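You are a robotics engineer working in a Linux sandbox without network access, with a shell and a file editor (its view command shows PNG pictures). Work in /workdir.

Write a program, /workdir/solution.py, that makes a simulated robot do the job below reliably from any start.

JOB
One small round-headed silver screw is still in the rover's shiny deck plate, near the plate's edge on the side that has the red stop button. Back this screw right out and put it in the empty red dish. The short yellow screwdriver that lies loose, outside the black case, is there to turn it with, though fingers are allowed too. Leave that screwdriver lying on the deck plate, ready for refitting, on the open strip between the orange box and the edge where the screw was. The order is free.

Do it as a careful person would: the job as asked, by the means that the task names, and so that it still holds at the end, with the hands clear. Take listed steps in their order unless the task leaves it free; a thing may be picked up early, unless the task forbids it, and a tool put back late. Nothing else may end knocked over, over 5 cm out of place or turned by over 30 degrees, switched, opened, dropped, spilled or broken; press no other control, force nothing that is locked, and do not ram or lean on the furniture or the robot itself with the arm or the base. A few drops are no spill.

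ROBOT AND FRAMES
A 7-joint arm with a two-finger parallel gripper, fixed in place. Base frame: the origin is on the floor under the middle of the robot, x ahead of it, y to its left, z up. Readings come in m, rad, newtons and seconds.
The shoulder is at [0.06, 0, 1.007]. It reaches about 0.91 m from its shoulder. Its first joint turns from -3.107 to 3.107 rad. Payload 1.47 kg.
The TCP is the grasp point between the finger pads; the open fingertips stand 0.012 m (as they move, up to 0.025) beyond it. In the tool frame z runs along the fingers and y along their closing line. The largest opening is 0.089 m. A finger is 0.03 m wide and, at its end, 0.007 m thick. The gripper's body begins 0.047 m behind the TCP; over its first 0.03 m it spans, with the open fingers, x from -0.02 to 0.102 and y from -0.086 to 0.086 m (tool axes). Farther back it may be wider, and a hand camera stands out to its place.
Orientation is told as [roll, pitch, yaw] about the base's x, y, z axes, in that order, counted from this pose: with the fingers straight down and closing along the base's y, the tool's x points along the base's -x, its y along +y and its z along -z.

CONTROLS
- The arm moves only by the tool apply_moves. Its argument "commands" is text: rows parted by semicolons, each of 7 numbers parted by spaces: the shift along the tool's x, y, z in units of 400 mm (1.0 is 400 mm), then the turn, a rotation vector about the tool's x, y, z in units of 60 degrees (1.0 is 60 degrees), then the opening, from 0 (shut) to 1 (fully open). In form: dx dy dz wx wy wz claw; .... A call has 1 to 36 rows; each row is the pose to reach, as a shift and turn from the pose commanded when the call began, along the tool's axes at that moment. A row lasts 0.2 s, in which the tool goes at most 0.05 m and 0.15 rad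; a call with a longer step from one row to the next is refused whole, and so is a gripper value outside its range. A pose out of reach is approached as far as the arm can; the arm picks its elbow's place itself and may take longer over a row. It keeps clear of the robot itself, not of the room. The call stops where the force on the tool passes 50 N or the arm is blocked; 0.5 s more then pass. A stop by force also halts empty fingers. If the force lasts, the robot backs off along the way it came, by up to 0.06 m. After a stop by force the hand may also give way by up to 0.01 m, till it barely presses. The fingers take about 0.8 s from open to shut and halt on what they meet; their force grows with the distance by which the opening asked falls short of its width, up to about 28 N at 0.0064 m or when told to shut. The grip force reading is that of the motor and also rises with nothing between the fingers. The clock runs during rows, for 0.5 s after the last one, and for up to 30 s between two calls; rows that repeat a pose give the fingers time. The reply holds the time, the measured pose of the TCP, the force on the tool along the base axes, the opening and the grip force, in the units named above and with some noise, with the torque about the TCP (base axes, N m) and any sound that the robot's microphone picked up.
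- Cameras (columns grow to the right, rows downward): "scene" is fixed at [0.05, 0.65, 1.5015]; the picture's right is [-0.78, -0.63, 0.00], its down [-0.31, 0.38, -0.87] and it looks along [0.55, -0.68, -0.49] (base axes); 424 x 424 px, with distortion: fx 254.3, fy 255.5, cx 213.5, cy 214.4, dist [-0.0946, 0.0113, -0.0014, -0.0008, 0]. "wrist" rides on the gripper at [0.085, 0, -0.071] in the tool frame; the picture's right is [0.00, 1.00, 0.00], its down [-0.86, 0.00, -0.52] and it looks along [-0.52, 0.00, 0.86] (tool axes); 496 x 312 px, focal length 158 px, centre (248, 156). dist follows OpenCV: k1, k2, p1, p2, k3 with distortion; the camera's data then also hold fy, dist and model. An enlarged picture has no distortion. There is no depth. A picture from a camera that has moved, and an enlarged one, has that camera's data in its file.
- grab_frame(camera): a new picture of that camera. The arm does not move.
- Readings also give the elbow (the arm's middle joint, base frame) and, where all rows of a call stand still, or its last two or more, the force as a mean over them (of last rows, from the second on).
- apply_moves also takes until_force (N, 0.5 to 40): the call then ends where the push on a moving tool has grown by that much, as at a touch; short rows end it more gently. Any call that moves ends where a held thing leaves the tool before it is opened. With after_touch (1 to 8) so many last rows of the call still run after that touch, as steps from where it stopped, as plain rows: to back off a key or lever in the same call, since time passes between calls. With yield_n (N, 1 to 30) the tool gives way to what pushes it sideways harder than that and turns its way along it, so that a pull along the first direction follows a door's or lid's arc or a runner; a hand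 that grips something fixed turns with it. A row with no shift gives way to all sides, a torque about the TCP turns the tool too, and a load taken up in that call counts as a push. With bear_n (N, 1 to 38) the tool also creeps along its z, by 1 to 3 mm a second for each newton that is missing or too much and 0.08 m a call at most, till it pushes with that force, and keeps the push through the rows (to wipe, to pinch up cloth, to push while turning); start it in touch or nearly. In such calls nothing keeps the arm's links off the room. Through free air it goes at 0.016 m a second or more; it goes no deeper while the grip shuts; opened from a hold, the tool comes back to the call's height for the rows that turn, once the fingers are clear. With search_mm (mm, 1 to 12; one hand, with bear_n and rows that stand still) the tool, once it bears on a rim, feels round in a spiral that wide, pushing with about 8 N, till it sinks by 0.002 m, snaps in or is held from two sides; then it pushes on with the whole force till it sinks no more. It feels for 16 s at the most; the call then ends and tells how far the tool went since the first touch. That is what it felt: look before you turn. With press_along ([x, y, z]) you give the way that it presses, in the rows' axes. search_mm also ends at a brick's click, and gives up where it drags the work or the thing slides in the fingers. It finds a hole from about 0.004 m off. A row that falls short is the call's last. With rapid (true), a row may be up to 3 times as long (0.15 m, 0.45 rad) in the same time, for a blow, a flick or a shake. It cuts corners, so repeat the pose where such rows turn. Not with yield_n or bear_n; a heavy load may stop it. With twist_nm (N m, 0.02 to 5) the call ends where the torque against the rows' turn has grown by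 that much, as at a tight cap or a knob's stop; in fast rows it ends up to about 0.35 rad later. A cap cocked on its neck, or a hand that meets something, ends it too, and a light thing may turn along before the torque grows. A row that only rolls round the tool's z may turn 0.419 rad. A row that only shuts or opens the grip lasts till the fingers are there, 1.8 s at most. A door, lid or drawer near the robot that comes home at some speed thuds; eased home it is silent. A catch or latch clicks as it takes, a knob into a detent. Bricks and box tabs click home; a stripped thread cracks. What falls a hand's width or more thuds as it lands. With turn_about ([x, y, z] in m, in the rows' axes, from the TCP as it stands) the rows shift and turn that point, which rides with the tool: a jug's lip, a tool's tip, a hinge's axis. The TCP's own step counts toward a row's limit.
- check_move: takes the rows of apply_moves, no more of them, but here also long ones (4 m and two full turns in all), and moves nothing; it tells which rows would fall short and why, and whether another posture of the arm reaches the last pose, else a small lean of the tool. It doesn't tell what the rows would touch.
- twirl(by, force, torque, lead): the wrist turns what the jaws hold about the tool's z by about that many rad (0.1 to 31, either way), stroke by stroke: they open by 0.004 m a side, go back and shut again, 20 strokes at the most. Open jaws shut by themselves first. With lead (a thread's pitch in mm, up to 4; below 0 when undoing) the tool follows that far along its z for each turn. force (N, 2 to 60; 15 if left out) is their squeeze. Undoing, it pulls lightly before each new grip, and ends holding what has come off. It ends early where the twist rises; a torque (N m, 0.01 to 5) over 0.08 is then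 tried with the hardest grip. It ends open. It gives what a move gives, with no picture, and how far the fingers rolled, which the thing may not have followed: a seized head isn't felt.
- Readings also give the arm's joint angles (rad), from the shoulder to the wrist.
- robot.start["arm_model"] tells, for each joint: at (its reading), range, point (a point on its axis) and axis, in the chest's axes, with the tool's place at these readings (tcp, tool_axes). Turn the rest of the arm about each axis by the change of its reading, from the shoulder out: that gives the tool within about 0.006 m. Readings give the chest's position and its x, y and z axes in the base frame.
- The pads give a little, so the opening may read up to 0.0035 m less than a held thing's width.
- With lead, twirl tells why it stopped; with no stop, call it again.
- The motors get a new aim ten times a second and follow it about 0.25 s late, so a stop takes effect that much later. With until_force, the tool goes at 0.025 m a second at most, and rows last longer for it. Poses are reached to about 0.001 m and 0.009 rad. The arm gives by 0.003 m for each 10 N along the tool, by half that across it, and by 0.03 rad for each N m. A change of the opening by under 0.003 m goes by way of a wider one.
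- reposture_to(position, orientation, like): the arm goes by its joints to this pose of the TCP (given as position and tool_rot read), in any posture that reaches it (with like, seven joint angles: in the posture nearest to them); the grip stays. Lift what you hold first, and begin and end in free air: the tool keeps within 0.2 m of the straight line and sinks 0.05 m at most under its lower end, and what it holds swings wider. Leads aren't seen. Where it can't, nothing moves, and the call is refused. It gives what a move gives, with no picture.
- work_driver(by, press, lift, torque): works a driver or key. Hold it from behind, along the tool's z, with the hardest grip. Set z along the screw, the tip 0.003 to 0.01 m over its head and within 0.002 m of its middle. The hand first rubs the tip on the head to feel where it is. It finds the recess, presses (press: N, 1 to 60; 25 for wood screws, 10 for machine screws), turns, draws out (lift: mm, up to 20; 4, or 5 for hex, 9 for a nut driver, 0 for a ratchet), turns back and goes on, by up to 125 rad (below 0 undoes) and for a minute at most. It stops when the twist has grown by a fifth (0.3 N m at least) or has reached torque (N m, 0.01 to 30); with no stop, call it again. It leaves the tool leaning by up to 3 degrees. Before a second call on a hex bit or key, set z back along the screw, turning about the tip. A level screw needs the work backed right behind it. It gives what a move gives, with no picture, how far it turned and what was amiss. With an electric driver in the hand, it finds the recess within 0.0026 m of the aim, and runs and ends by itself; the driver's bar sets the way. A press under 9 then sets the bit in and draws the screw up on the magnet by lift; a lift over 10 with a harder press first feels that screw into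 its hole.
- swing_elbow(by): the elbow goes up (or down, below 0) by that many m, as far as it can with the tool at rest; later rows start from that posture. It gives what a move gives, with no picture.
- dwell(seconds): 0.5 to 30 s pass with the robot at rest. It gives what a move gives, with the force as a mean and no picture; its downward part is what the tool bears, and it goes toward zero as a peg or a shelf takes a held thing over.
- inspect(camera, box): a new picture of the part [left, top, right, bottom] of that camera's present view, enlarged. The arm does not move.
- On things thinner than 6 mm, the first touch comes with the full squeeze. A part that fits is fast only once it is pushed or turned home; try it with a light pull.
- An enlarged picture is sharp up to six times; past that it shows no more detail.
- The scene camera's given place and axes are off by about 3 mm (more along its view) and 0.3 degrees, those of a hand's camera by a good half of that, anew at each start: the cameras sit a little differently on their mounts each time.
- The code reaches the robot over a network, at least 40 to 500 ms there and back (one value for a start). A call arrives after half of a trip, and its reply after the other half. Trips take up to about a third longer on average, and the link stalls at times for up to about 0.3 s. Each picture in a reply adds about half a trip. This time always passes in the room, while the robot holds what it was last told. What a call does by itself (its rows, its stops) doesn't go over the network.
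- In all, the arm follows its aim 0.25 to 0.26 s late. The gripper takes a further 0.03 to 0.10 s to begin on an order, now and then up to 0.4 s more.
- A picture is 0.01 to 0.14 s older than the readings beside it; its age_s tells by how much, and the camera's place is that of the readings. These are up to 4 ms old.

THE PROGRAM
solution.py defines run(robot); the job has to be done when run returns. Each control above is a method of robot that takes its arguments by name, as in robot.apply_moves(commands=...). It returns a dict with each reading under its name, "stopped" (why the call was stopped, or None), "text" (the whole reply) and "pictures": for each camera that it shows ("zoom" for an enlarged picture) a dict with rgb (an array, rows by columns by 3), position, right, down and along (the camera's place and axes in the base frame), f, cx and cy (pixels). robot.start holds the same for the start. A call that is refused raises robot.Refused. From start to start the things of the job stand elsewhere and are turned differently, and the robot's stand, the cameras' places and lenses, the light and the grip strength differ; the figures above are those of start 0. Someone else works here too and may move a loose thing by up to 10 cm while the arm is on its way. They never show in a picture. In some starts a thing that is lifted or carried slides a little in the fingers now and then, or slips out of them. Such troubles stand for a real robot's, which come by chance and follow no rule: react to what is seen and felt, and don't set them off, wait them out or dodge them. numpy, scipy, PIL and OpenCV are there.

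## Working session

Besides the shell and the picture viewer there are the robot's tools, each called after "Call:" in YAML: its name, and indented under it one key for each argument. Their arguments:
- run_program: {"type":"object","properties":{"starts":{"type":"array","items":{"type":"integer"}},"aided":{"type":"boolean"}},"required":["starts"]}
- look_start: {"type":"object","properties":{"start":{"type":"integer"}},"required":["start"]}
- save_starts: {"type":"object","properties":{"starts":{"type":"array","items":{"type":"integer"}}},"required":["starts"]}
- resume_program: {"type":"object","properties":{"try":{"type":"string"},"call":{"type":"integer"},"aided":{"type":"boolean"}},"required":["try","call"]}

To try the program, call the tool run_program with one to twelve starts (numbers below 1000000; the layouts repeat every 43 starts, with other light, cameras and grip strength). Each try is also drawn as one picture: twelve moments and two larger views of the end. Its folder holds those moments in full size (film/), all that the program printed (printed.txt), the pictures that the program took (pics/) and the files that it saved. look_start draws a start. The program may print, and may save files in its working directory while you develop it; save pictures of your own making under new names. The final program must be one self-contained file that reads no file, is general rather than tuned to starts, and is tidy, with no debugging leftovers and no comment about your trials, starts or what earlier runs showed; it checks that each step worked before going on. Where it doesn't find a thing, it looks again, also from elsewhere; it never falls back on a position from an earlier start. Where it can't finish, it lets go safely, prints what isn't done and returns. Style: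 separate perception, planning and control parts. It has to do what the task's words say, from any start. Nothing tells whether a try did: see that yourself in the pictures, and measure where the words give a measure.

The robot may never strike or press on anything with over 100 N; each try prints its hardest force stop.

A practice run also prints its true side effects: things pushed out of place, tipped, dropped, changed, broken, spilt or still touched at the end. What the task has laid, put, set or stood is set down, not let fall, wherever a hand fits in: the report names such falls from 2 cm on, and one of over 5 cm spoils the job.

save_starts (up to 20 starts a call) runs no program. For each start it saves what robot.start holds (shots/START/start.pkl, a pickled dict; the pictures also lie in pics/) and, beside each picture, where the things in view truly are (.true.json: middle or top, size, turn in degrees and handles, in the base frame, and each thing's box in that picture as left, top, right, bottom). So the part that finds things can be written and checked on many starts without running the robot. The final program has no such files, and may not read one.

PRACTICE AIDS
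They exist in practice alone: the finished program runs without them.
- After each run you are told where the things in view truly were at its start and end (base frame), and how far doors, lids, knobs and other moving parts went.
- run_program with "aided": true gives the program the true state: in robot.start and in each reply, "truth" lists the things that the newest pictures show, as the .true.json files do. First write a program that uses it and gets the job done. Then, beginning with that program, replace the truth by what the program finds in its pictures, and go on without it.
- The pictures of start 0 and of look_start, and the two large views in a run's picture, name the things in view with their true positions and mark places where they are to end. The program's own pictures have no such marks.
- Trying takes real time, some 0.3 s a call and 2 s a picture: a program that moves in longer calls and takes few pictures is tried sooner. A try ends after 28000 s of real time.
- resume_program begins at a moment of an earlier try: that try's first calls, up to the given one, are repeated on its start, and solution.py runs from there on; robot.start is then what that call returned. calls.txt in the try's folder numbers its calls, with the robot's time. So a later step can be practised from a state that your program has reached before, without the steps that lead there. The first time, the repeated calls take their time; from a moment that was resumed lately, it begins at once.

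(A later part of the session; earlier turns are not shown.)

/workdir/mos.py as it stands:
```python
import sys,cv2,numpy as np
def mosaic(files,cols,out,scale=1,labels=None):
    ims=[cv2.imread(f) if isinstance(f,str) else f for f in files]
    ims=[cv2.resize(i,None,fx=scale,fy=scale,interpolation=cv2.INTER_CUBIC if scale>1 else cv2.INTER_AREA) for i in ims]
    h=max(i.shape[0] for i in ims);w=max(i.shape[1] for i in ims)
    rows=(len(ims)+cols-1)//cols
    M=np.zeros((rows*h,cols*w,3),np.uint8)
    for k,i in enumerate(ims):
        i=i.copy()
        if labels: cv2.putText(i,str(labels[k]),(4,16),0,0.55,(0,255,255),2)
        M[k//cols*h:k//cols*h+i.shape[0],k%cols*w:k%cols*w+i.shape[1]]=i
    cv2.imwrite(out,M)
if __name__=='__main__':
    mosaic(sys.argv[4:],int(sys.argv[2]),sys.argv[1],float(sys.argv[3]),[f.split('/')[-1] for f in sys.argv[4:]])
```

View /workdir/tmp/w.png

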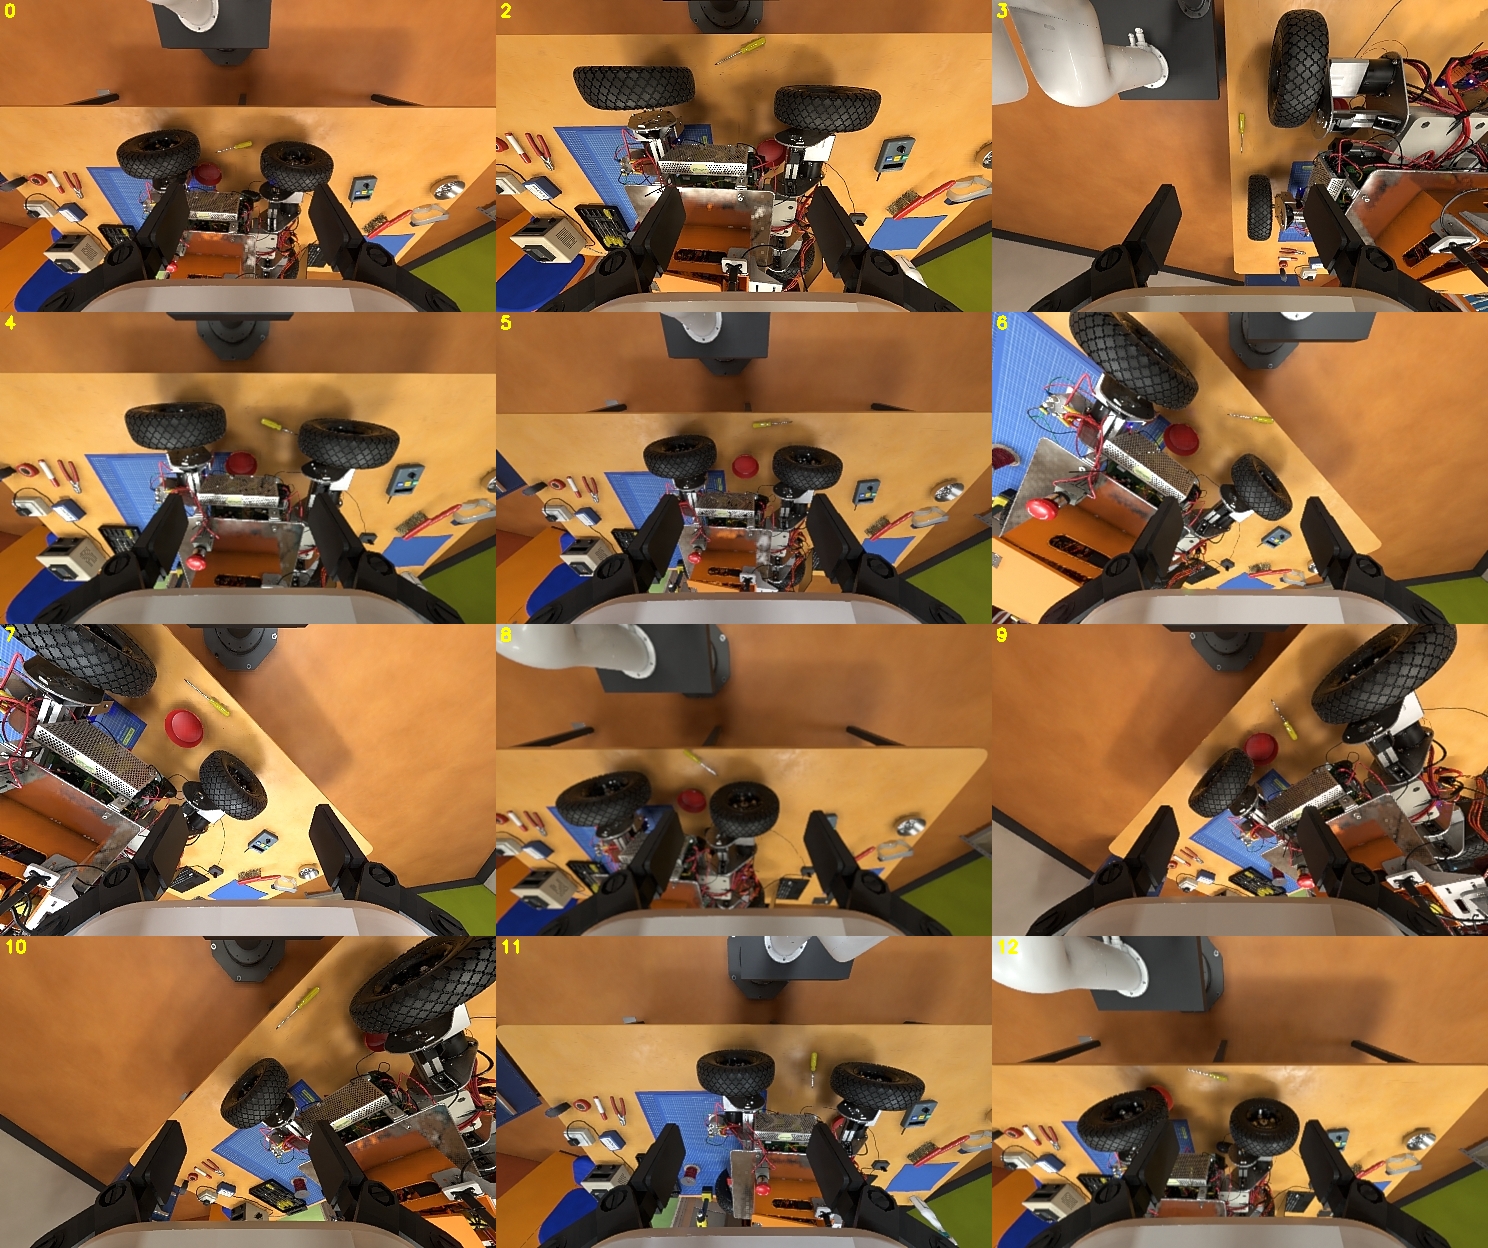

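View /workdir/tmp/s.png

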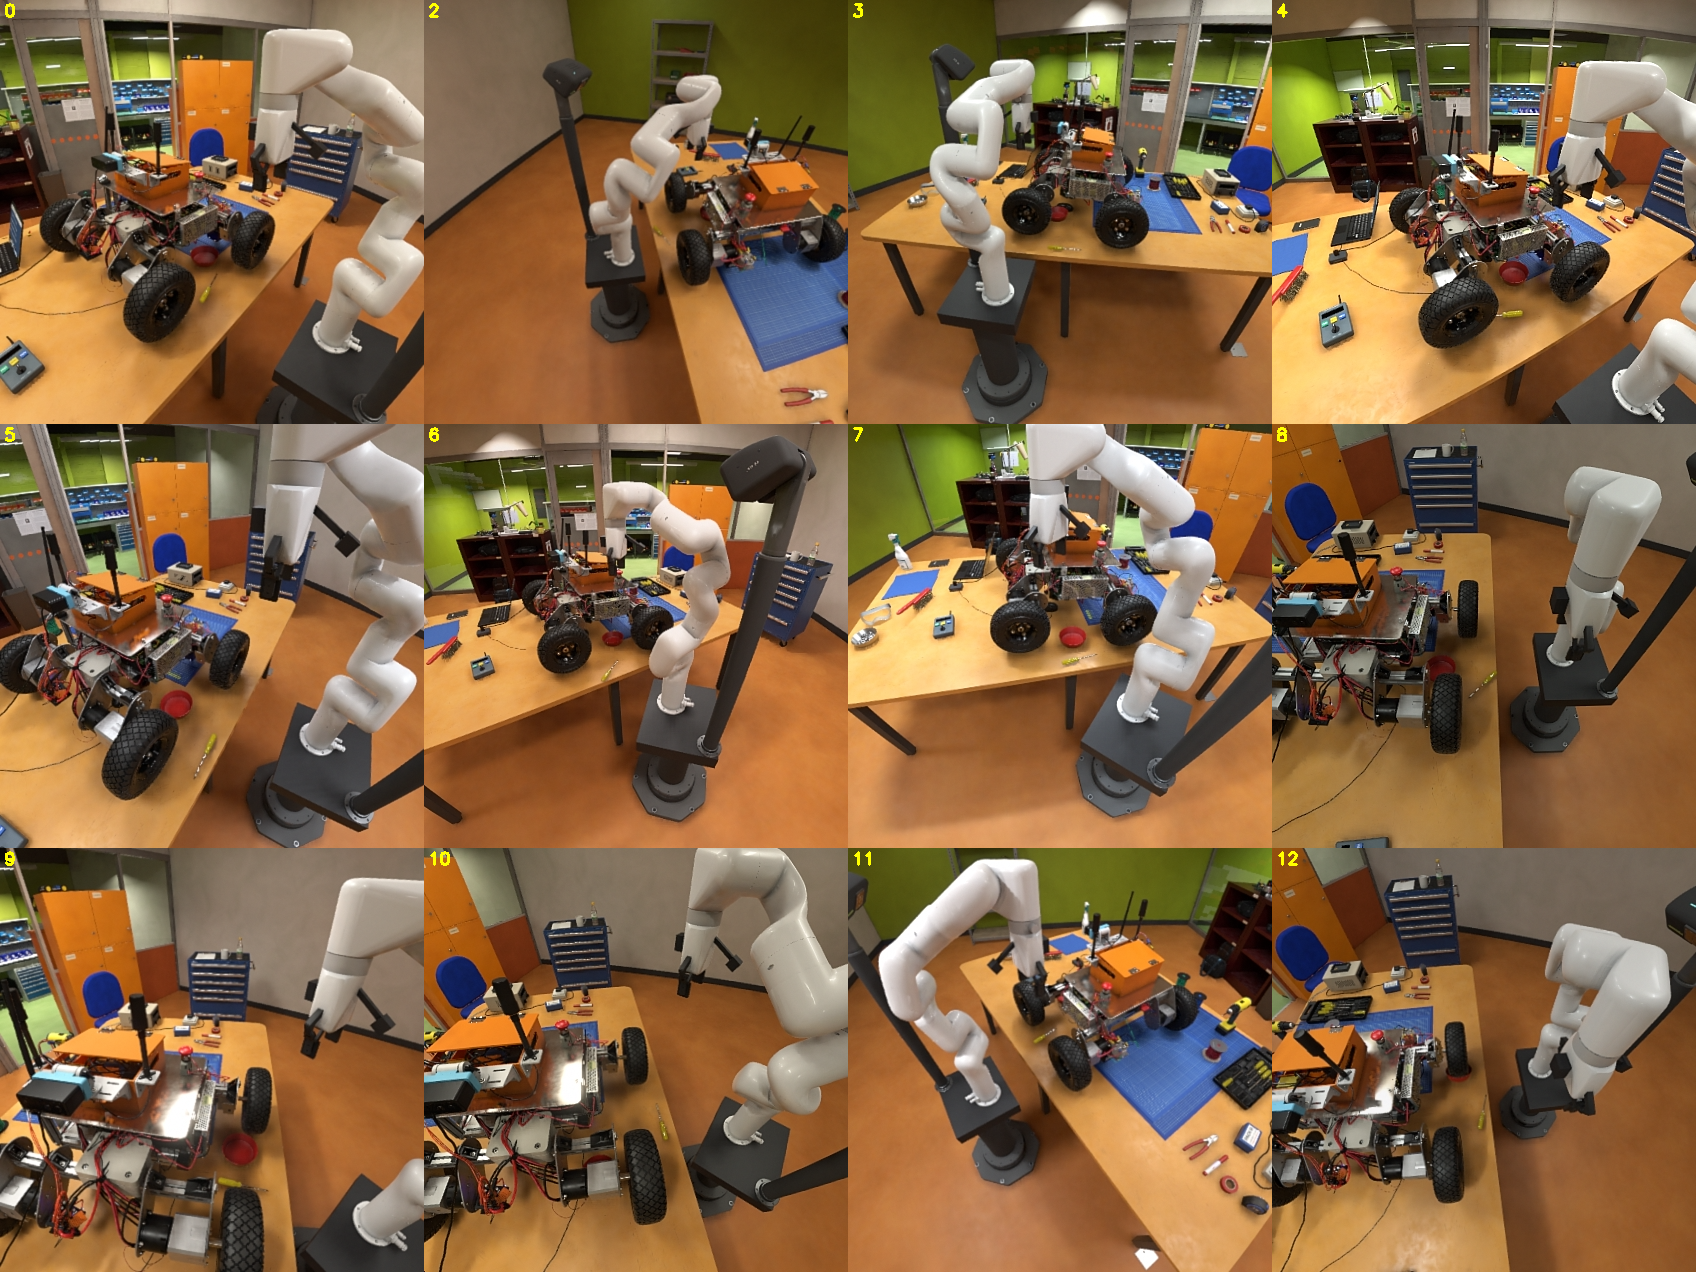

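```bash
cd /workdir; mkdir -p dev; cat > dev/base.py <<'E'
import numpy as np, cv2, pickle
from scipy.spatial.transform import Rotation as Rot
R0 = np.diag([-1.0, 1.0, -1.0])
def rot_of(r): return Rot.from_euler('xyz', r['tool_rot']).as_matrix() @ R0
def rpy_of(R): return Rot.from_matrix(R @ R0.T).as_euler('xyz')
def Rz(a): return Rot.from_rotvec([0,0,a]).as_matrix()
def down(yaw): return Rz(yaw) @ R0
def unit(v): v=np.asarray(v,float); return v/np.linalg.norm(v)
class Arm:
    def __init__(s, robot):
        s.robot=robot; s.last=robot.start; s.p=np.array(s.last['position']); s.R=rot_of(s.last); s.claw=1.0
    def note(s,r):
        s.last=r; return r
    def sync(s):
        s.p=np.array(s.last['position']); s.R=rot_of(s.last)
    def rows(s,poses):
        out=[]
        for p,R,c in poses:
            d=s.R.T@(p-s.p)/0.4; w=Rot.from_matrix(s.R.T@R).as_rotvec()/(np.pi/3)
            out.append(' '.join('%.6f'%x for x in (*d,*w,c)))
        return '; '.join(out)
    def go(s,p=None,R=None,claw=None,step=0.04,turn=0.13,hold=0,**kw):
        p=s.p if p is None else np.asarray(p,float); R=s.R if R is None else R; claw=s.claw if claw is None else claw
        w=Rot.from_matrix(s.R.T@R).as_rotvec()
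        n=max(1,int(np.ceil(np.linalg.norm(p-s.p)/step)),int(np.ceil(np.linalg.norm(w)/turn)))
        poses=[(s.p+(p-s.p)*k/n, s.R@Rot.from_rotvec(w*k/n).as_matrix(), claw) for k in range(1,n+1)]
        poses+= [poses[-1]]*hold
        s.claw=claw
        while poses:
            part,poses=poses[:36],poses[36:]
            r=s.note(s.robot.apply_moves(commands=s.rows(part),**kw))
            if r['stopped']:
                print('STOP',r['stopped']); s.sync(); return r
            s.p,s.R=part[-1][0],part[-1][1]
        return r
    def show(s,tag=''):
        print(tag, s.last['text'].replace('\n',' | '))
def things(r): return {t['name']:t for t in r.get('truth',[])} if isinstance(r.get('truth'),list) else r.get('truth')
E
cat > dev/e1.py <<'E'
def run(robot):
    a=Arm(robot)
    print(robot.start.get('truth'))
    T=things(robot.start)
    d=T['rover deck']; yaw=np.radians(d['yaw']); o=np.array(d['top'])
    X=np.array([np.cos(yaw),np.sin(yaw),0]); Y=np.array([-np.sin(yaw),np.cos(yaw),0])
    screw=o-0.072*X-0.05*Y; screw[2]=1.084
    ty=yaw+np.pi/2
    r=a.go(screw-0.12*Y+[0,0,0.2],down(ty)); a.show('A'); print(r.keys(), r['pictures'].keys())
    robot.inspect(camera='wrist',box=[124,78,372,234])
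    r=a.go(screw-0.03*Y+[0,0,0.08],down(ty)); a.show('B'); print(r['truth'])
    robot.grab_frame(camera='wrist')
    r=robot.inspect(camera='wrist',box=[186,117,310,195]); print(r['text'],{k:(v if k!='rgb' else v.shape) for k,v in r['pictures']['zoom'].items()})
    r=a.go(screw+[0,0,0.04],down(ty)); a.show('C')
    r=robot.inspect(camera='wrist',box=[208,130,288,210]); print(r['text'],{k:(v if k!='rgb' else v.shape) for k,v in r['pictures']['zoom'].items()})
    r=robot.inspect(camera='wrist',box=[0,0,496,312]); print(r['text'],{k:(v if k!='rgb' else v.shape) for k,v in r['pictures']['zoom'].items()})
    r=robot.grab_frame(camera='scene')
    r=robot.inspect(camera='scene',box=[100,60,300,260]); print(r['text'],{k:(v if k!='rgb' else v.shape) for k,v in r['pictures']['zoom'].items()})
E
cat dev/base.py dev/e1.py > solution.py
```

```text
(no output)
```

Call:
run_program:
  starts: [1]
  aided: true

```text
start 1: the program ran to its end; ended at 5 s after 10 calls; force stops 0; side effects: none; picture: runs/003_start1/film.png
truly, at the start (base frame, m): red parts dish middle [0.538, 0.09, 0.767], turned -144.0 degrees; short cross screwdriver middle [0.345, 0.133, 0.76], turned -62.0 degrees; rover deck top [0.666, 0.031, 1.068], turned -90.0 degrees; helix antenna middle [0.695, 0.082, 1.324], turned -90.0 degrees; red stop button middle [0.652, -0.071, 1.138], slid to 0.0 (shut 0.0, open 0.006); front port wheel middle [0.469, 0.32, 0.878], turned to 2.3 degrees (shut 0.0, open 360.0); black cable loop middle [0.822, 0.064, 1.184], slid to -0.0 (shut 0.0, open 0.018); camera head middle [0.821, 0.219, 1.228], turned to -0.0 degrees (shut 0.0, open 50.0)
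truly, at the end (base frame, m): deck screw middle [0.615, 0.104, 1.073], turned -90.0 degrees; red parts dish middle [0.538, 0.09, 0.767], turned -144.0 degrees; short cross screwdriver middle [0.345, 0.133, 0.76], turned -62.0 degrees; rover deck top [0.666, 0.031, 1.068], turned -90.0 degrees; red stop button middle [0.652, -0.071, 1.138], slid to 0.0 (shut 0.0, open 0.006); camera wing knob middle [0.781, 0.171, 1.236], turned to -0.0 degrees (shut -90.0, open 0.0); helix antenna middle [0.695, 0.082, 1.324], turned -90.0 degrees; black cable loop middle [0.822, 0.064, 1.184], slid to -0.0 (shut 0.0, open 0.018); rover middle [0.773, 0.05, 1.053], turned -90.0 degrees; camera head middle [0.821, 0.219, 1.228], turned to -0.0 degrees (shut 0.0, open 50.0); orange box lid middle [0.838, -0.016, 1.187], turned to 5.8 degrees (shut 6.0, open 118.0); battery pack middle [0.85, -0.026, 1.108], turned -90.0 degrees; whip aerial middle [0.926, 0.144, 1.304], turned -90.0 degrees; front port wheel middle [0.469, 0.32, 0.878], turned to 2.3 degrees (shut 0.0, open 360.0); computer mouse middle [0.757, 0.163, 0.769], turned -106.0 degrees; rear port wheel middle [0.419, -0.147, 0.878], turned to -4.7 degrees (shut 0.0, open 360.0)
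truly, parts that move: red stop button slides from 0 (shut) to 6 (open) mm: 0 at the start, 0 to 0 on the way, 0 at the end; front port wheel turns from 0 (shut) to 360 (open) degrees: 2.3 at the start, 2.3 to 2.3 on the way, 2.3 at the end; black cable loop slides from 0 (shut) to 18 (open) mm: -0 at the start, -0 to -0 on the way, -0 at the end; camera head turns from 0 (shut) to 50 (open) degrees: -0 at the start, -0 to -0 on the way, -0 at the end; orange box lid turns from 6 (shut) to 118 (open) degrees: 5.8 at the start, 5.8 to 5.8 on the way, 5.8 at the end; rear port wheel turns from 0 (shut) to 360 (open) degrees: -4.7 at the start, -4.7 to -4.7 on the way, -4.7 at the end; camera wing knob turns from -90 (shut) to 0 (open) degrees: -0 at the start, -0 to -0 on the way, -0 at the end
 1.304], 'size': [0.036, 0.014, 0.207], 'yaw': -90.0, 'tilt': 5, 'foot_top_z': [1.2, 1.409]}, {'name': 'front port wheel', 'centre': [0.469, 0.32, 0.878], 'handles': [[0.464, 0.317, 0.99]], 'moves': 'turns', 'axis': [-1.0, 0.0, -0.04], 'pivot': [0.469, 0.32, 0.878], 'now': 2.3, 'shut_open': [0.0, 360.0]}, {'name': 'rear port wheel', 'centre': [0.419, -0.147, 0.878], 'handles': [[0.414, -0.165, 0.988]], 'moves': 'turns', 'axis': [-1.0, 0.0, -0.04], 'pivot': [0.419, -0.147, 0.878], 'now': -4.7, 'shut_open': [0.0, 360.0]}, {'name': 'helix antenna', 'centre': [0.97, 0.092, 1.337], 'size': [0.03, 0.03, 0.066], 'yaw': -90.0, 'tilt': 5, 'foot_top_z': [1.302, 1.371]}, {'name': 'computer mouse', 'centre': [0.757, 0.163, 0.769], 'size': [0.112, 0.062, 0.038], 'yaw': -106.0, 'tilt': 0, 'foot_top_z': [0.75, 0.788]}]
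4.00 times; it has an f, cx and cy of its own {'position': array([0.5   , 0.1029, 1.2375]), 'right': array([ 1.4e-03,  1.0e+00, -6.0e-04]), 'down': array([ 0.8558, -0.001 ,  0.5173]), 'along': array([ 0.5173, -0.0013, -0.8558]), 'f': 634.2, 'cx': 248.0, 'cy': 156.0, 'age_s': 0.075, 'rgb': (312, 496, 3)}
C time: 4.2 | position: [0.6162, 0.1036, 1.1268] | tool_rot: [0.0, 0.0, 0.0] | wrist_force: [-0.5, -0.4, 1.0] | wrist_torque: [-0.04, -0.02, -0.01] | width: 0.0888 | finger_force: 0.1 | joint angles: [2.623, -0.684, -1.81, 1.04, -0.689, 1.836, -2.608] | elbow: [0.2527, -0.0506, 1.2237] | joints allow a turn about the tool's z of: [5.934, -0.524] | chest position: [0.0, 0.0001, 1.0069] | chest axes: [[1.0, 0.0, 0.0001], [0.0, 1.0, 0.0], [-0.0001, 0.0, 1.0]]
3.90 times; it has an f, cx and cy of its own {'position': array([0.5309, 0.1038, 1.1966]), 'right': array([-1.e-04,  1.e+00, -6.e-04]), 'down': array([8.56e-01, 3.00e-04, 5.17e-01]), 'along': array([ 5.17e-01, -4.00e-04, -8.56e-01]), 'f': 618.3, 'cx': 248.0, 'cy': 101.4, 'age_s': 0.085, 'rgb': (312, 496, 3)}
1.00 times; it has an f, cx and cy of its own {'position': array([0.5311, 0.1034, 1.1961]), 'right': array([ 1.4e-03,  1.0e+00, -4.0e-04]), 'down': array([ 0.8557, -0.001 ,  0.5174]), 'along': array([ 0.5174, -0.001 , -0.8557]), 'f': 158.5, 'cx': 248.0, 'cy': 156.0, 'age_s': 0.082, 'rgb': (312, 496, 3)}
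1.95 times; it has an f, cx and cy of its own {'position': array([0.22  , 0.65  , 1.5015]), 'right': array([-0.6703, -0.7421,  0.    ]), 'down': array([-0.5184,  0.4682, -0.7156]), 'along': array([ 0.5311, -0.4797, -0.6985]), 'f': 389.6, 'cx': 241.5, 'cy': 329.4, 'age_s': 0.068, 'rgb': (424, 424, 3)}
```

```bash
cd /workdir; ls -R runs/003_start1; cat runs/003_start1/calls.txt | cut -c1-200; grep -v "name" runs/003_start1/printed.txt | cut -c1-600; python3 mos.py tmp/a.png 3 1.2 $(ls runs/003_start1/pics/*.png | tail -12)
```

```text
runs/003_start1:
calls.txt
film
film.png
pics
printed.txt
solution.py

runs/003_start1/film:
00_0s.png
01_0s.png
02_0s.png
03_5s.png
04_5s.png
05_5s.png
06_5s.png
07_5s.png
08_5s.png
09_5s.png
10_5s.png
11_5s.png

runs/003_start1/pics:
000_scene.json
000_scene.png
000_wrist.json
000_wrist.png
002_zoom.json
002_zoom.png
004_wrist.json
004_wrist.png
005_zoom.json
005_zoom.png
007_zoom.json
007_zoom.png
008_zoom.json
008_zoom.png
009_scene.json
009_scene.png
010_zoom.json
010_zoom.png
1 1.4 s apply_moves
2 1.5 s inspect
3 3.0 s apply_moves
4 3.0 s grab_frame
5 3.2 s inspect
6 4.2 s apply_moves
7 4.3 s inspect
8 4.4 s inspect
9 4.5 s grab_frame
10 4.7 s inspect
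A time: 1.4 | position: [0.4972, 0.1038, 1.2848] | tool_rot: [0.002, 0.0, -0.001] | wrist_force: [-0.2, -0.1, 0.1] | wrist_torque: [-0.03, 0.02, 0.01] | width: 0.0888 | finger_force: 0.1 | joint angles: [2.834, -0.48, -1.861, 0.606, -0.623, 2.283, -2.642] | elbow: [0.2177, 0.0046, 1.2611] | joints allow a turn about the tool's z of: [5.76, -0.349] | chest position: [0.0002, 0.0002, 1.0069] | chest axes: [[1.0, 0.0001, -0.0001], [-0.0001, 1.0, 0.0], [0.0001, 0.0, 1.0]]
dict_keys(['stopped', 'text', 'time', 'position', 'tool_rot', 'wrist_force', 'wrist_torque', 'width', 'finger_force', 'joint angles', 'elbow', "joints allow a turn about the tool's z of", 'chest position', 'chest axes', 'truth', 'pictures']) dict_keys([])
B time: 3.0 | position: [0.585, 0.1044, 1.168] | tool_rot: [0.0, 0.0, 0.0] | wrist_force: [0.1, 0.3, 0.5] | wrist_torque: [-0.04, -0.03, 0.0] | width: 0.0888 | finger_force: 0.1 | joint angles: [2.588, -0.606, -1.773, 1.021, -0.632, 1.909, -2.608] | elbow: [0.2378, -0.0491, 1.2417] | joints allow a turn about the tool's z of: [5.934, -0.524] | chest position: [0.0, 0.0001, 1.0069] | chest axes: [[1.0, 0.0, 0.0001], [0.0, 1.0, 0.0], [-0.0001, 0.0, 1.0]]
4.00 times; it has an f, cx and cy of its own {'position': array([0.5   , 0.1029, 1.2375]), 'right': array([ 1.4e-03,  1.0e+00, -6.0e-04]), 'down': array([ 0.8558, -0.001 ,  0.5173]), 'along': array([ 0.5173, -0.0013, -0.8558]), 'f': 634.2, 'cx': 248.0, 'cy': 156.0, 'age_s': 0.075, 'rgb': (312, 496, 3)}
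C time: 4.2 | position: [0.6162, 0.1036, 1.1268] | tool_rot: [0.0, 0.0, 0.0] | wrist_force: [-0.5, -0.4, 1.0] | wrist_torque: [-0.04, -0.02, -0.01] | width: 0.0888 | finger_force: 0.1 | joint angles: [2.623, -0.684, -1.81, 1.04, -0.689, 1.836, -2.608] | elbow: [0.2527, -0.0506, 1.2237] | joints allow a turn about the tool's z of: [5.934, -0.524] | chest position: [0.0, 0.0001, 1.0069] | chest axes: [[1.0, 0.0, 0.0001], [0.0, 1.0, 0.0], [-0.0001, 0.0, 1.0]]
3.90 times; it has an f, cx and cy of its own {'position': array([0.5309, 0.1038, 1.1966]), 'right': array([-1.e-04,  1.e+00, -6.e-04]), 'down': array([8.56e-01, 3.00e-04, 5.17e-01]), 'along': array([ 5.17e-01, -4.00e-04, -8.56e-01]), 'f': 618.3, 'cx': 248.0, 'cy': 101.4, 'age_s': 0.085, 'rgb': (312, 496, 3)}
1.00 times; it has an f, cx and cy of its own {'position': array([0.5311, 0.1034, 1.1961]), 'right': array([ 1.4e-03,  1.0e+00, -4.0e-04]), 'down': array([ 0.8557, -0.001 ,  0.5174]), 'along': array([ 0.5174, -0.001 , -0.8557]), 'f': 158.5, 'cx': 248.0, 'cy': 156.0, 'age_s': 0.082, 'rgb': (312, 496, 3)}
1.95 times; it has an f, cx and cy of its own {'position': array([0.22  , 0.65  , 1.5015]), 'right': array([-0.6703, -0.7421,  0.    ]), 'down': array([-0.5184,  0.4682, -0.7156]), 'along': array([ 0.5311, -0.4797, -0.6985]), 'f': 389.6, 'cx': 241.5, 'cy': 329.4, 'age_s': 0.068, 'rgb': (424, 424, 3)}
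```

View /workdir/tmp/a.png

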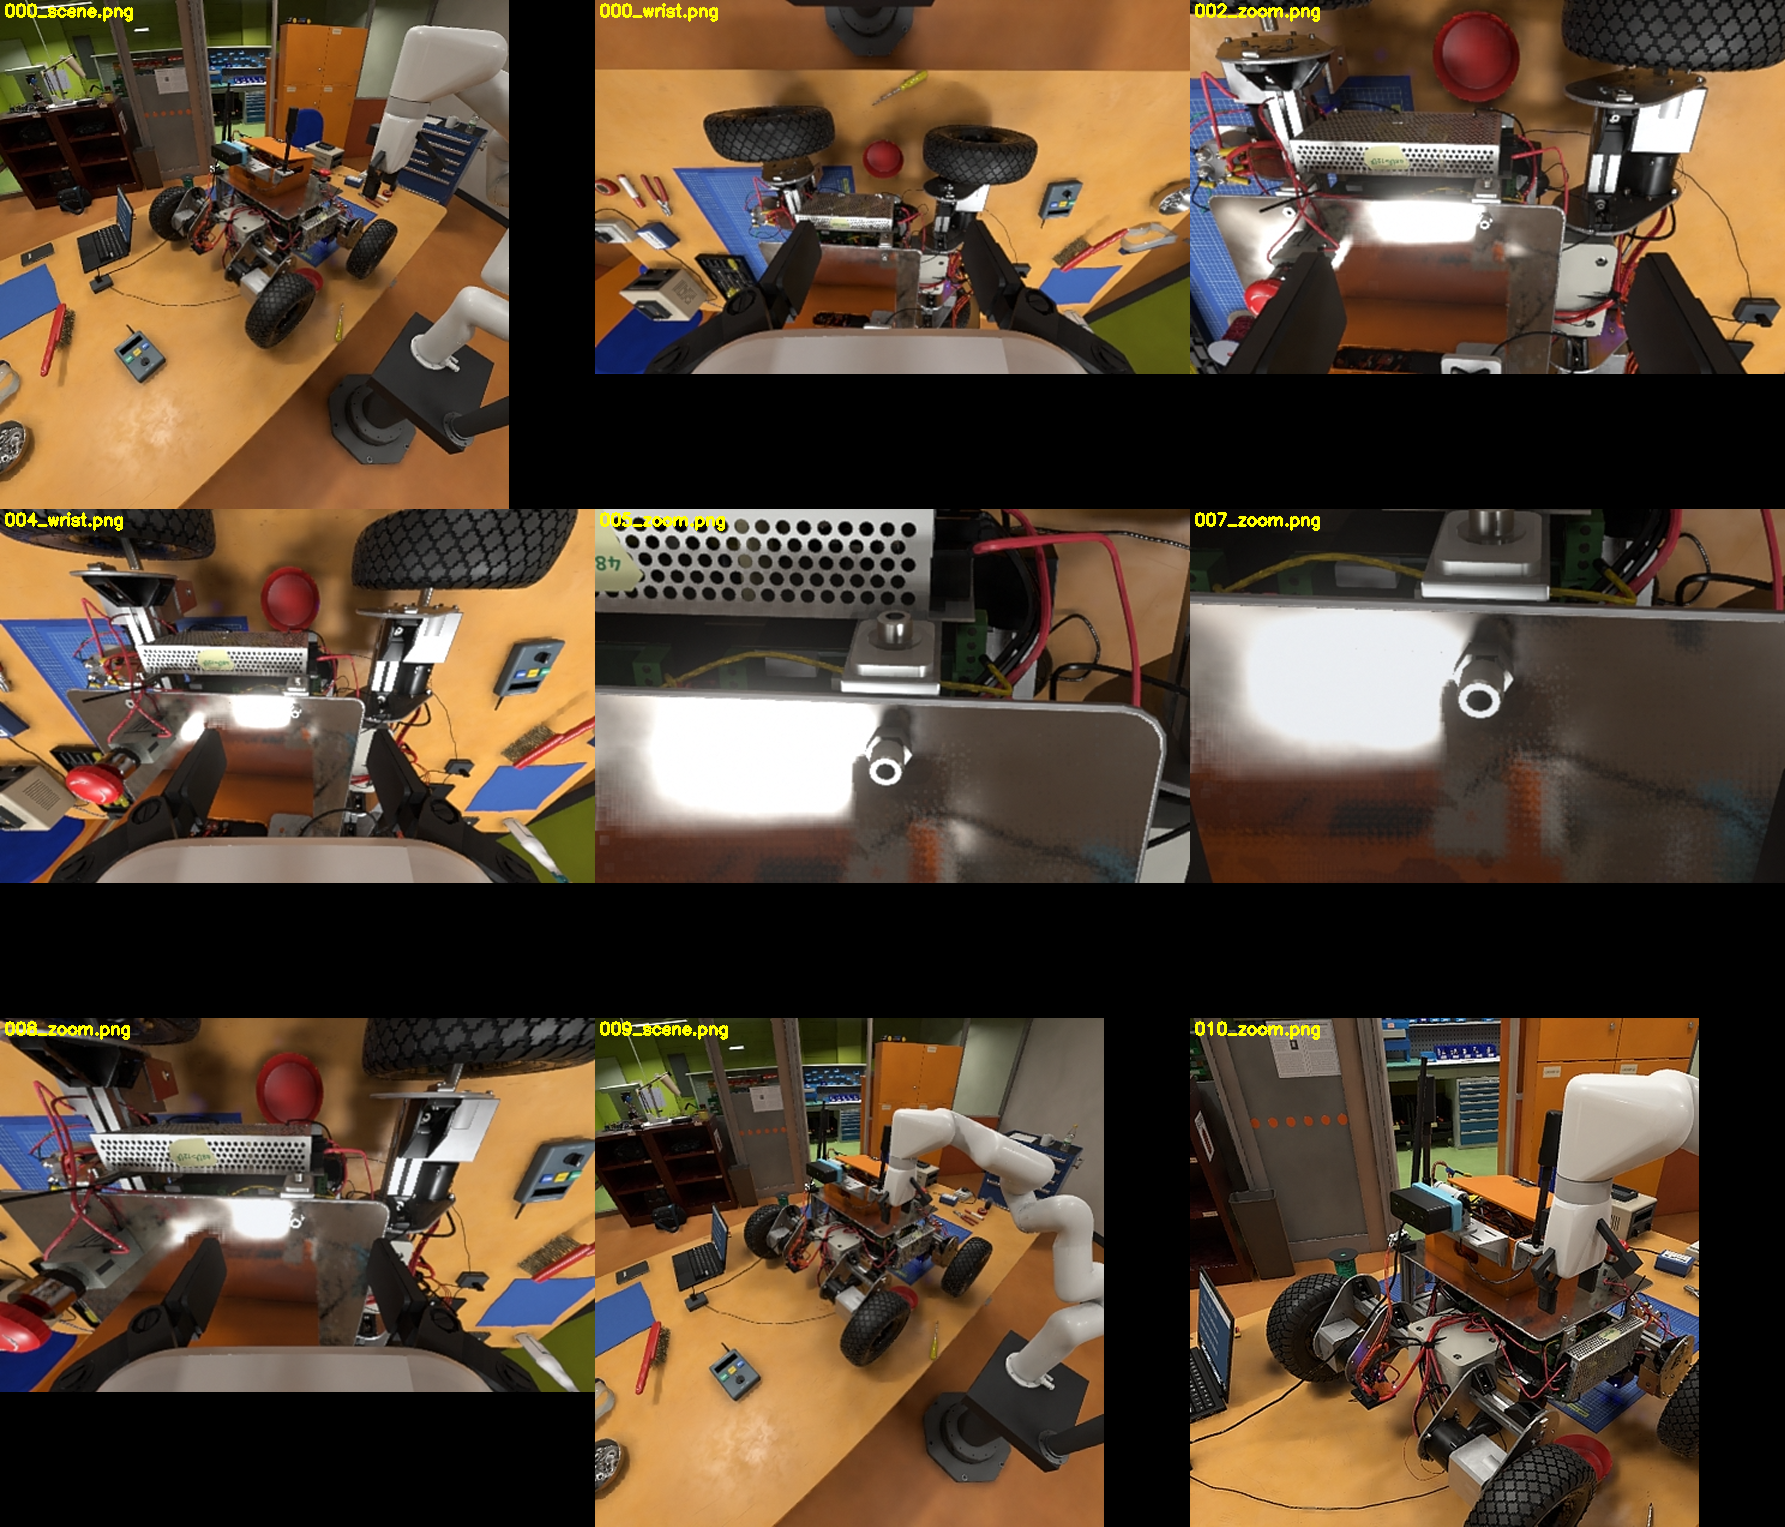

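```bash
cd /workdir; cat >> dev/base.py <<'E'
CAM_P=np.array([0.085,0,-0.071]); CAM_A=unit([-0.5177,0,0.8556]); CAM_D=unit([-0.8556,0,-0.5177]); CAM_R=np.array([0,1.0,0])
def proj(pic,P):
    d=np.asarray(P,float)-pic['position']
    z=d@pic['along']
    return np.stack([pic['cx']+pic['f']*(d@pic['right'])/z, pic['cy']+pic['f']*(d@pic['down'])/z],-1)
def zoom_on(a,P,times=6):
    cam=dict(position=a.p+a.R@CAM_P,along=a.R@CAM_A,down=a.R@CAM_D,right=a.R@CAM_R,f=158.5,cx=248,cy=156)
    u,v=proj(cam,P); w,h=248/times,156/times
    u=np.clip(u,w,496-w); v=np.clip(v,h,312-h)
    return a.robot.inspect(camera='wrist',box=[float(u-w),float(v-h),float(u+w),float(v+h)])
def look_pose(target,campos):
    al=unit(np.asarray(target)-campos); right=unit(np.cross(al,[0,0,1.0]))
    dn=np.cross(al,right)
    return al,right,dn
E
cat > dev/e1.py <<'E'
def run(robot):
    a=Arm(robot)
    T=things(robot.start)
    d=T['rover deck']; yaw=np.radians(d['yaw']); o=np.array(d['top'])
    X=np.array([np.cos(yaw),np.sin(yaw),0]); Y=np.array([-np.sin(yaw),np.cos(yaw),0])
    screw=o-0.072*X-0.05*Y; screw[2]=1.08
    ty=yaw+np.pi/2
    r=a.go(screw-0.1*Y+[0,0,0.1],down(ty)); a.show('A'); zoom_on(a,screw)
    r=a.go(screw-0.04*Y+[0,0,0.0],down(ty)); a.show('A'); zoom_on(a,screw)
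    r=a.go(screw-0.06*Y+[0,0,-0.02],down(ty)); a.show('A'); zoom_on(a,screw)
    r=a.go(screw-0.06*Y+[0,0,0.05],down(ty)); a.show('A'); 
    r=a.go(screw+[0,0,0.02],down(ty)); a.show('A'); zoom_on(a,screw)
    r=a.go(screw+[0,0,0.02],down(ty-0.7)); a.show('A'); zoom_on(a,screw)
    r=a.go(screw+[0,0,0.02],down(ty+0.3)); a.show('A'); zoom_on(a,screw)
    print([t for t in r['truth'] if t['name']=='deck screw'])
E
cat dev/base.py dev/e1.py > solution.py
```

```text
(no output)
```

Call:
run_program:
  starts: [1]
  aided: true

```text
start 1: the program ran to its end; ended at 10 s after 13 calls; force stops 0; side effects: none; picture: runs/004_start1/film.png
truly, at the start (base frame, m): red parts dish middle [0.538, 0.09, 0.767], turned -144.0 degrees; short cross screwdriver middle [0.345, 0.133, 0.76], turned -62.0 degrees; rover deck top [0.666, 0.031, 1.068], turned -90.0 degrees; helix antenna middle [0.695, 0.082, 1.324], turned -90.0 degrees; red stop button middle [0.652, -0.071, 1.138], slid to 0.0 (shut 0.0, open 0.006); front port wheel middle [0.469, 0.32, 0.878], turned to 2.3 degrees (shut 0.0, open 360.0); black cable loop middle [0.822, 0.064, 1.184], slid to -0.0 (shut 0.0, open 0.018); camera head middle [0.821, 0.219, 1.228], turned to -0.0 degrees (shut 0.0, open 50.0)
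truly, at the end (base frame, m): deck screw middle [0.615, 0.104, 1.073], turned -90.0 degrees; red parts dish middle [0.538, 0.09, 0.767], turned -144.0 degrees; short cross screwdriver middle [0.345, 0.133, 0.76], turned -62.0 degrees; rover deck top [0.666, 0.031, 1.068], turned -90.0 degrees; red stop button middle [0.652, -0.071, 1.138], slid to 0.0 (shut 0.0, open 0.006); rover middle [0.773, 0.05, 1.053], turned -90.0 degrees; black cable loop middle [0.822, 0.064, 1.184], slid to -0.0 (shut 0.0, open 0.018); helix antenna middle [0.695, 0.082, 1.324], turned -90.0 degrees; orange box lid middle [0.838, -0.016, 1.187], turned to 5.8 degrees (shut 6.0, open 118.0); battery pack middle [0.85, -0.026, 1.108], turned -90.0 degrees; camera head middle [0.821, 0.219, 1.228], turned to -0.0 degrees (shut 0.0, open 50.0); front port wheel middle [0.469, 0.32, 0.878], turned to 2.3 degrees (shut 0.0, open 360.0); computer mouse middle [0.757, 0.163, 0.769], turned -106.0 degrees; whip aerial middle [0.926, 0.144, 1.304], turned -90.0 degrees; rear port wheel middle [0.419, -0.147, 0.878], turned to -4.7 degrees (shut 0.0, open 360.0); helix antenna middle [0.97, 0.092, 1.337], turned -90.0 degrees
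truly, parts that move: red stop button slides from 0 (shut) to 6 (open) mm: 0 at the start, 0 to 0 on the way, 0 at the end; front port wheel turns from 0 (shut) to 360 (open) degrees: 2.3 at the start, 2.3 to 2.3 on the way, 2.3 at the end; black cable loop slides from 0 (shut) to 18 (open) mm: -0 at the start, -0 to -0 on the way, -0 at the end; camera head turns from 0 (shut) to 50 (open) degrees: -0 at the start, -0 to -0 on the way, -0 at the end; orange box lid turns from 6 (shut) to 118 (open) degrees: 5.8 at the start, 5.8 to 5.8 on the way, 5.8 at the end; rear port wheel turns from 0 (shut) to 360 (open) degrees: -4.7 at the start, -4.7 to -4.7 on the way, -4.7 at the end
s: [[1.0, 0.0, 0.0], [0.0, 1.0, 0.0], [0.0, 0.0, 1.0]]
A time: 3.8 | position: [0.5552, 0.1027, 1.0614] | tool_rot: [0.0, -0.002, 0.0] | wrist_force: [-0.5, -0.5, 0.6] | wrist_torque: [-0.03, -0.02, -0.01] | width: 0.0888 | finger_force: 0.1 | joint angles: [2.124, -0.464, -1.618, 1.642, -0.466, 1.485, -2.599] | elbow: [0.1727, -0.0846, 1.2657] | joints allow a turn about the tool's z of: [5.934, -0.873] | chest position: [0.0001, 0.0001, 1.0069] | chest axes: [[1.0, 0.0, 0.0], [0.0, 1.0, 0.0], [0.0, 0.0, 1.0]]
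A time: 5.0 | position: [0.556, 0.1033, 1.1309] | tool_rot: [0.002, -0.002, 0.0] | wrist_force: [0.0, 0.3, -0.8] | wrist_torque: [-0.01, 0.01, 0.0] | width: 0.0888 | finger_force: 0.1 | joint angles: [2.251, -0.461, -1.656, 1.393, -0.463, 1.689, -2.616] | elbow: [0.1855, -0.0715, 1.266] | joints allow a turn about the tool's z of: [5.934, -0.698] | chest position: [0.0001, 0.0001, 1.0069] | chest axes: [[1.0, 0.0, 0.0], [0.0, 1.0, 0.0], [0.0, 0.0, 1.0]]
A time: 6.0 | position: [0.6172, 0.104, 1.1007] | tool_rot: [0.002, 0.001, -0.002] | wrist_force: [0.0, 0.2, 0.1] | wrist_torque: [0.0, -0.01, -0.01] | width: 0.0888 | finger_force: 0.0 | joint angles: [2.566, -0.646, -1.859, 1.168, -0.621, 1.73, -2.613] | elbow: [0.2467, -0.0616, 1.2312] | joints allow a turn about the tool's z of: [5.934, -0.524] | chest position: [0.0001, 0.0001, 1.0069] | chest axes: [[1.0, 0.0, 0.0], [0.0, 1.0, 0.0], [0.0, 0.0, 1.0]]
A time: 8.0 | position: [0.6163, 0.1028, 1.1007] | tool_rot: [-0.004, 0.0, -0.703] | wrist_force: [-0.6, -0.1, 0.5] | wrist_torque: [-0.01, -0.01, -0.02] | width: 0.0888 | finger_force: 0.1 | joint angles: [2.595, -0.581, -1.974, 1.18, -0.534, 1.693, -1.957] | elbow: [0.2393, -0.05, 1.2415] | joints allow a turn about the tool's z of: [5.236, -1.222] | chest position: [0.0001, 0.0001, 1.0069] | chest axes: [[1.0, 0.0, 0.0], [0.0, 1.0, 0.0], [0.0, 0.0, 1.0]]
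A time: 10.3 | position: [0.6167, 0.1026, 1.1005] | tool_rot: [0.0, -0.002, 0.298] | wrist_force: [0.6, 0.7, -0.2] | wrist_torque: [0.01, 0.01, -0.04] | width: 0.0888 | finger_force: 0.0 | joint angles: [2.543, -0.66, -1.82, 1.178, -0.648, 1.731, -2.902] | elbow: [0.2467, -0.0651, 1.228] | joints allow a turn about the tool's z of: [6.109, -0.175] | chest position: [0.0001, 0.0001, 1.0069] | chest axes: [[1.0, 0.0, 0.0], [0.0, 1.0, 0.0], [0.0, 0.0, 1.0]]
[{'name': 'deck screw', 'centre': [0.615, 0.104, 1.073], 'size': [0.009, 0.009, 0.022], 'yaw': -90.0, 'tilt': 5, 'foot_top_z': [1.061, 1.084]}]
```

```bash
cd /workdir; python3 mos.py tmp/a.png 3 1.2 $(ls runs/004_start1/pics/*zoom.png)
```

```text
(no output)
```

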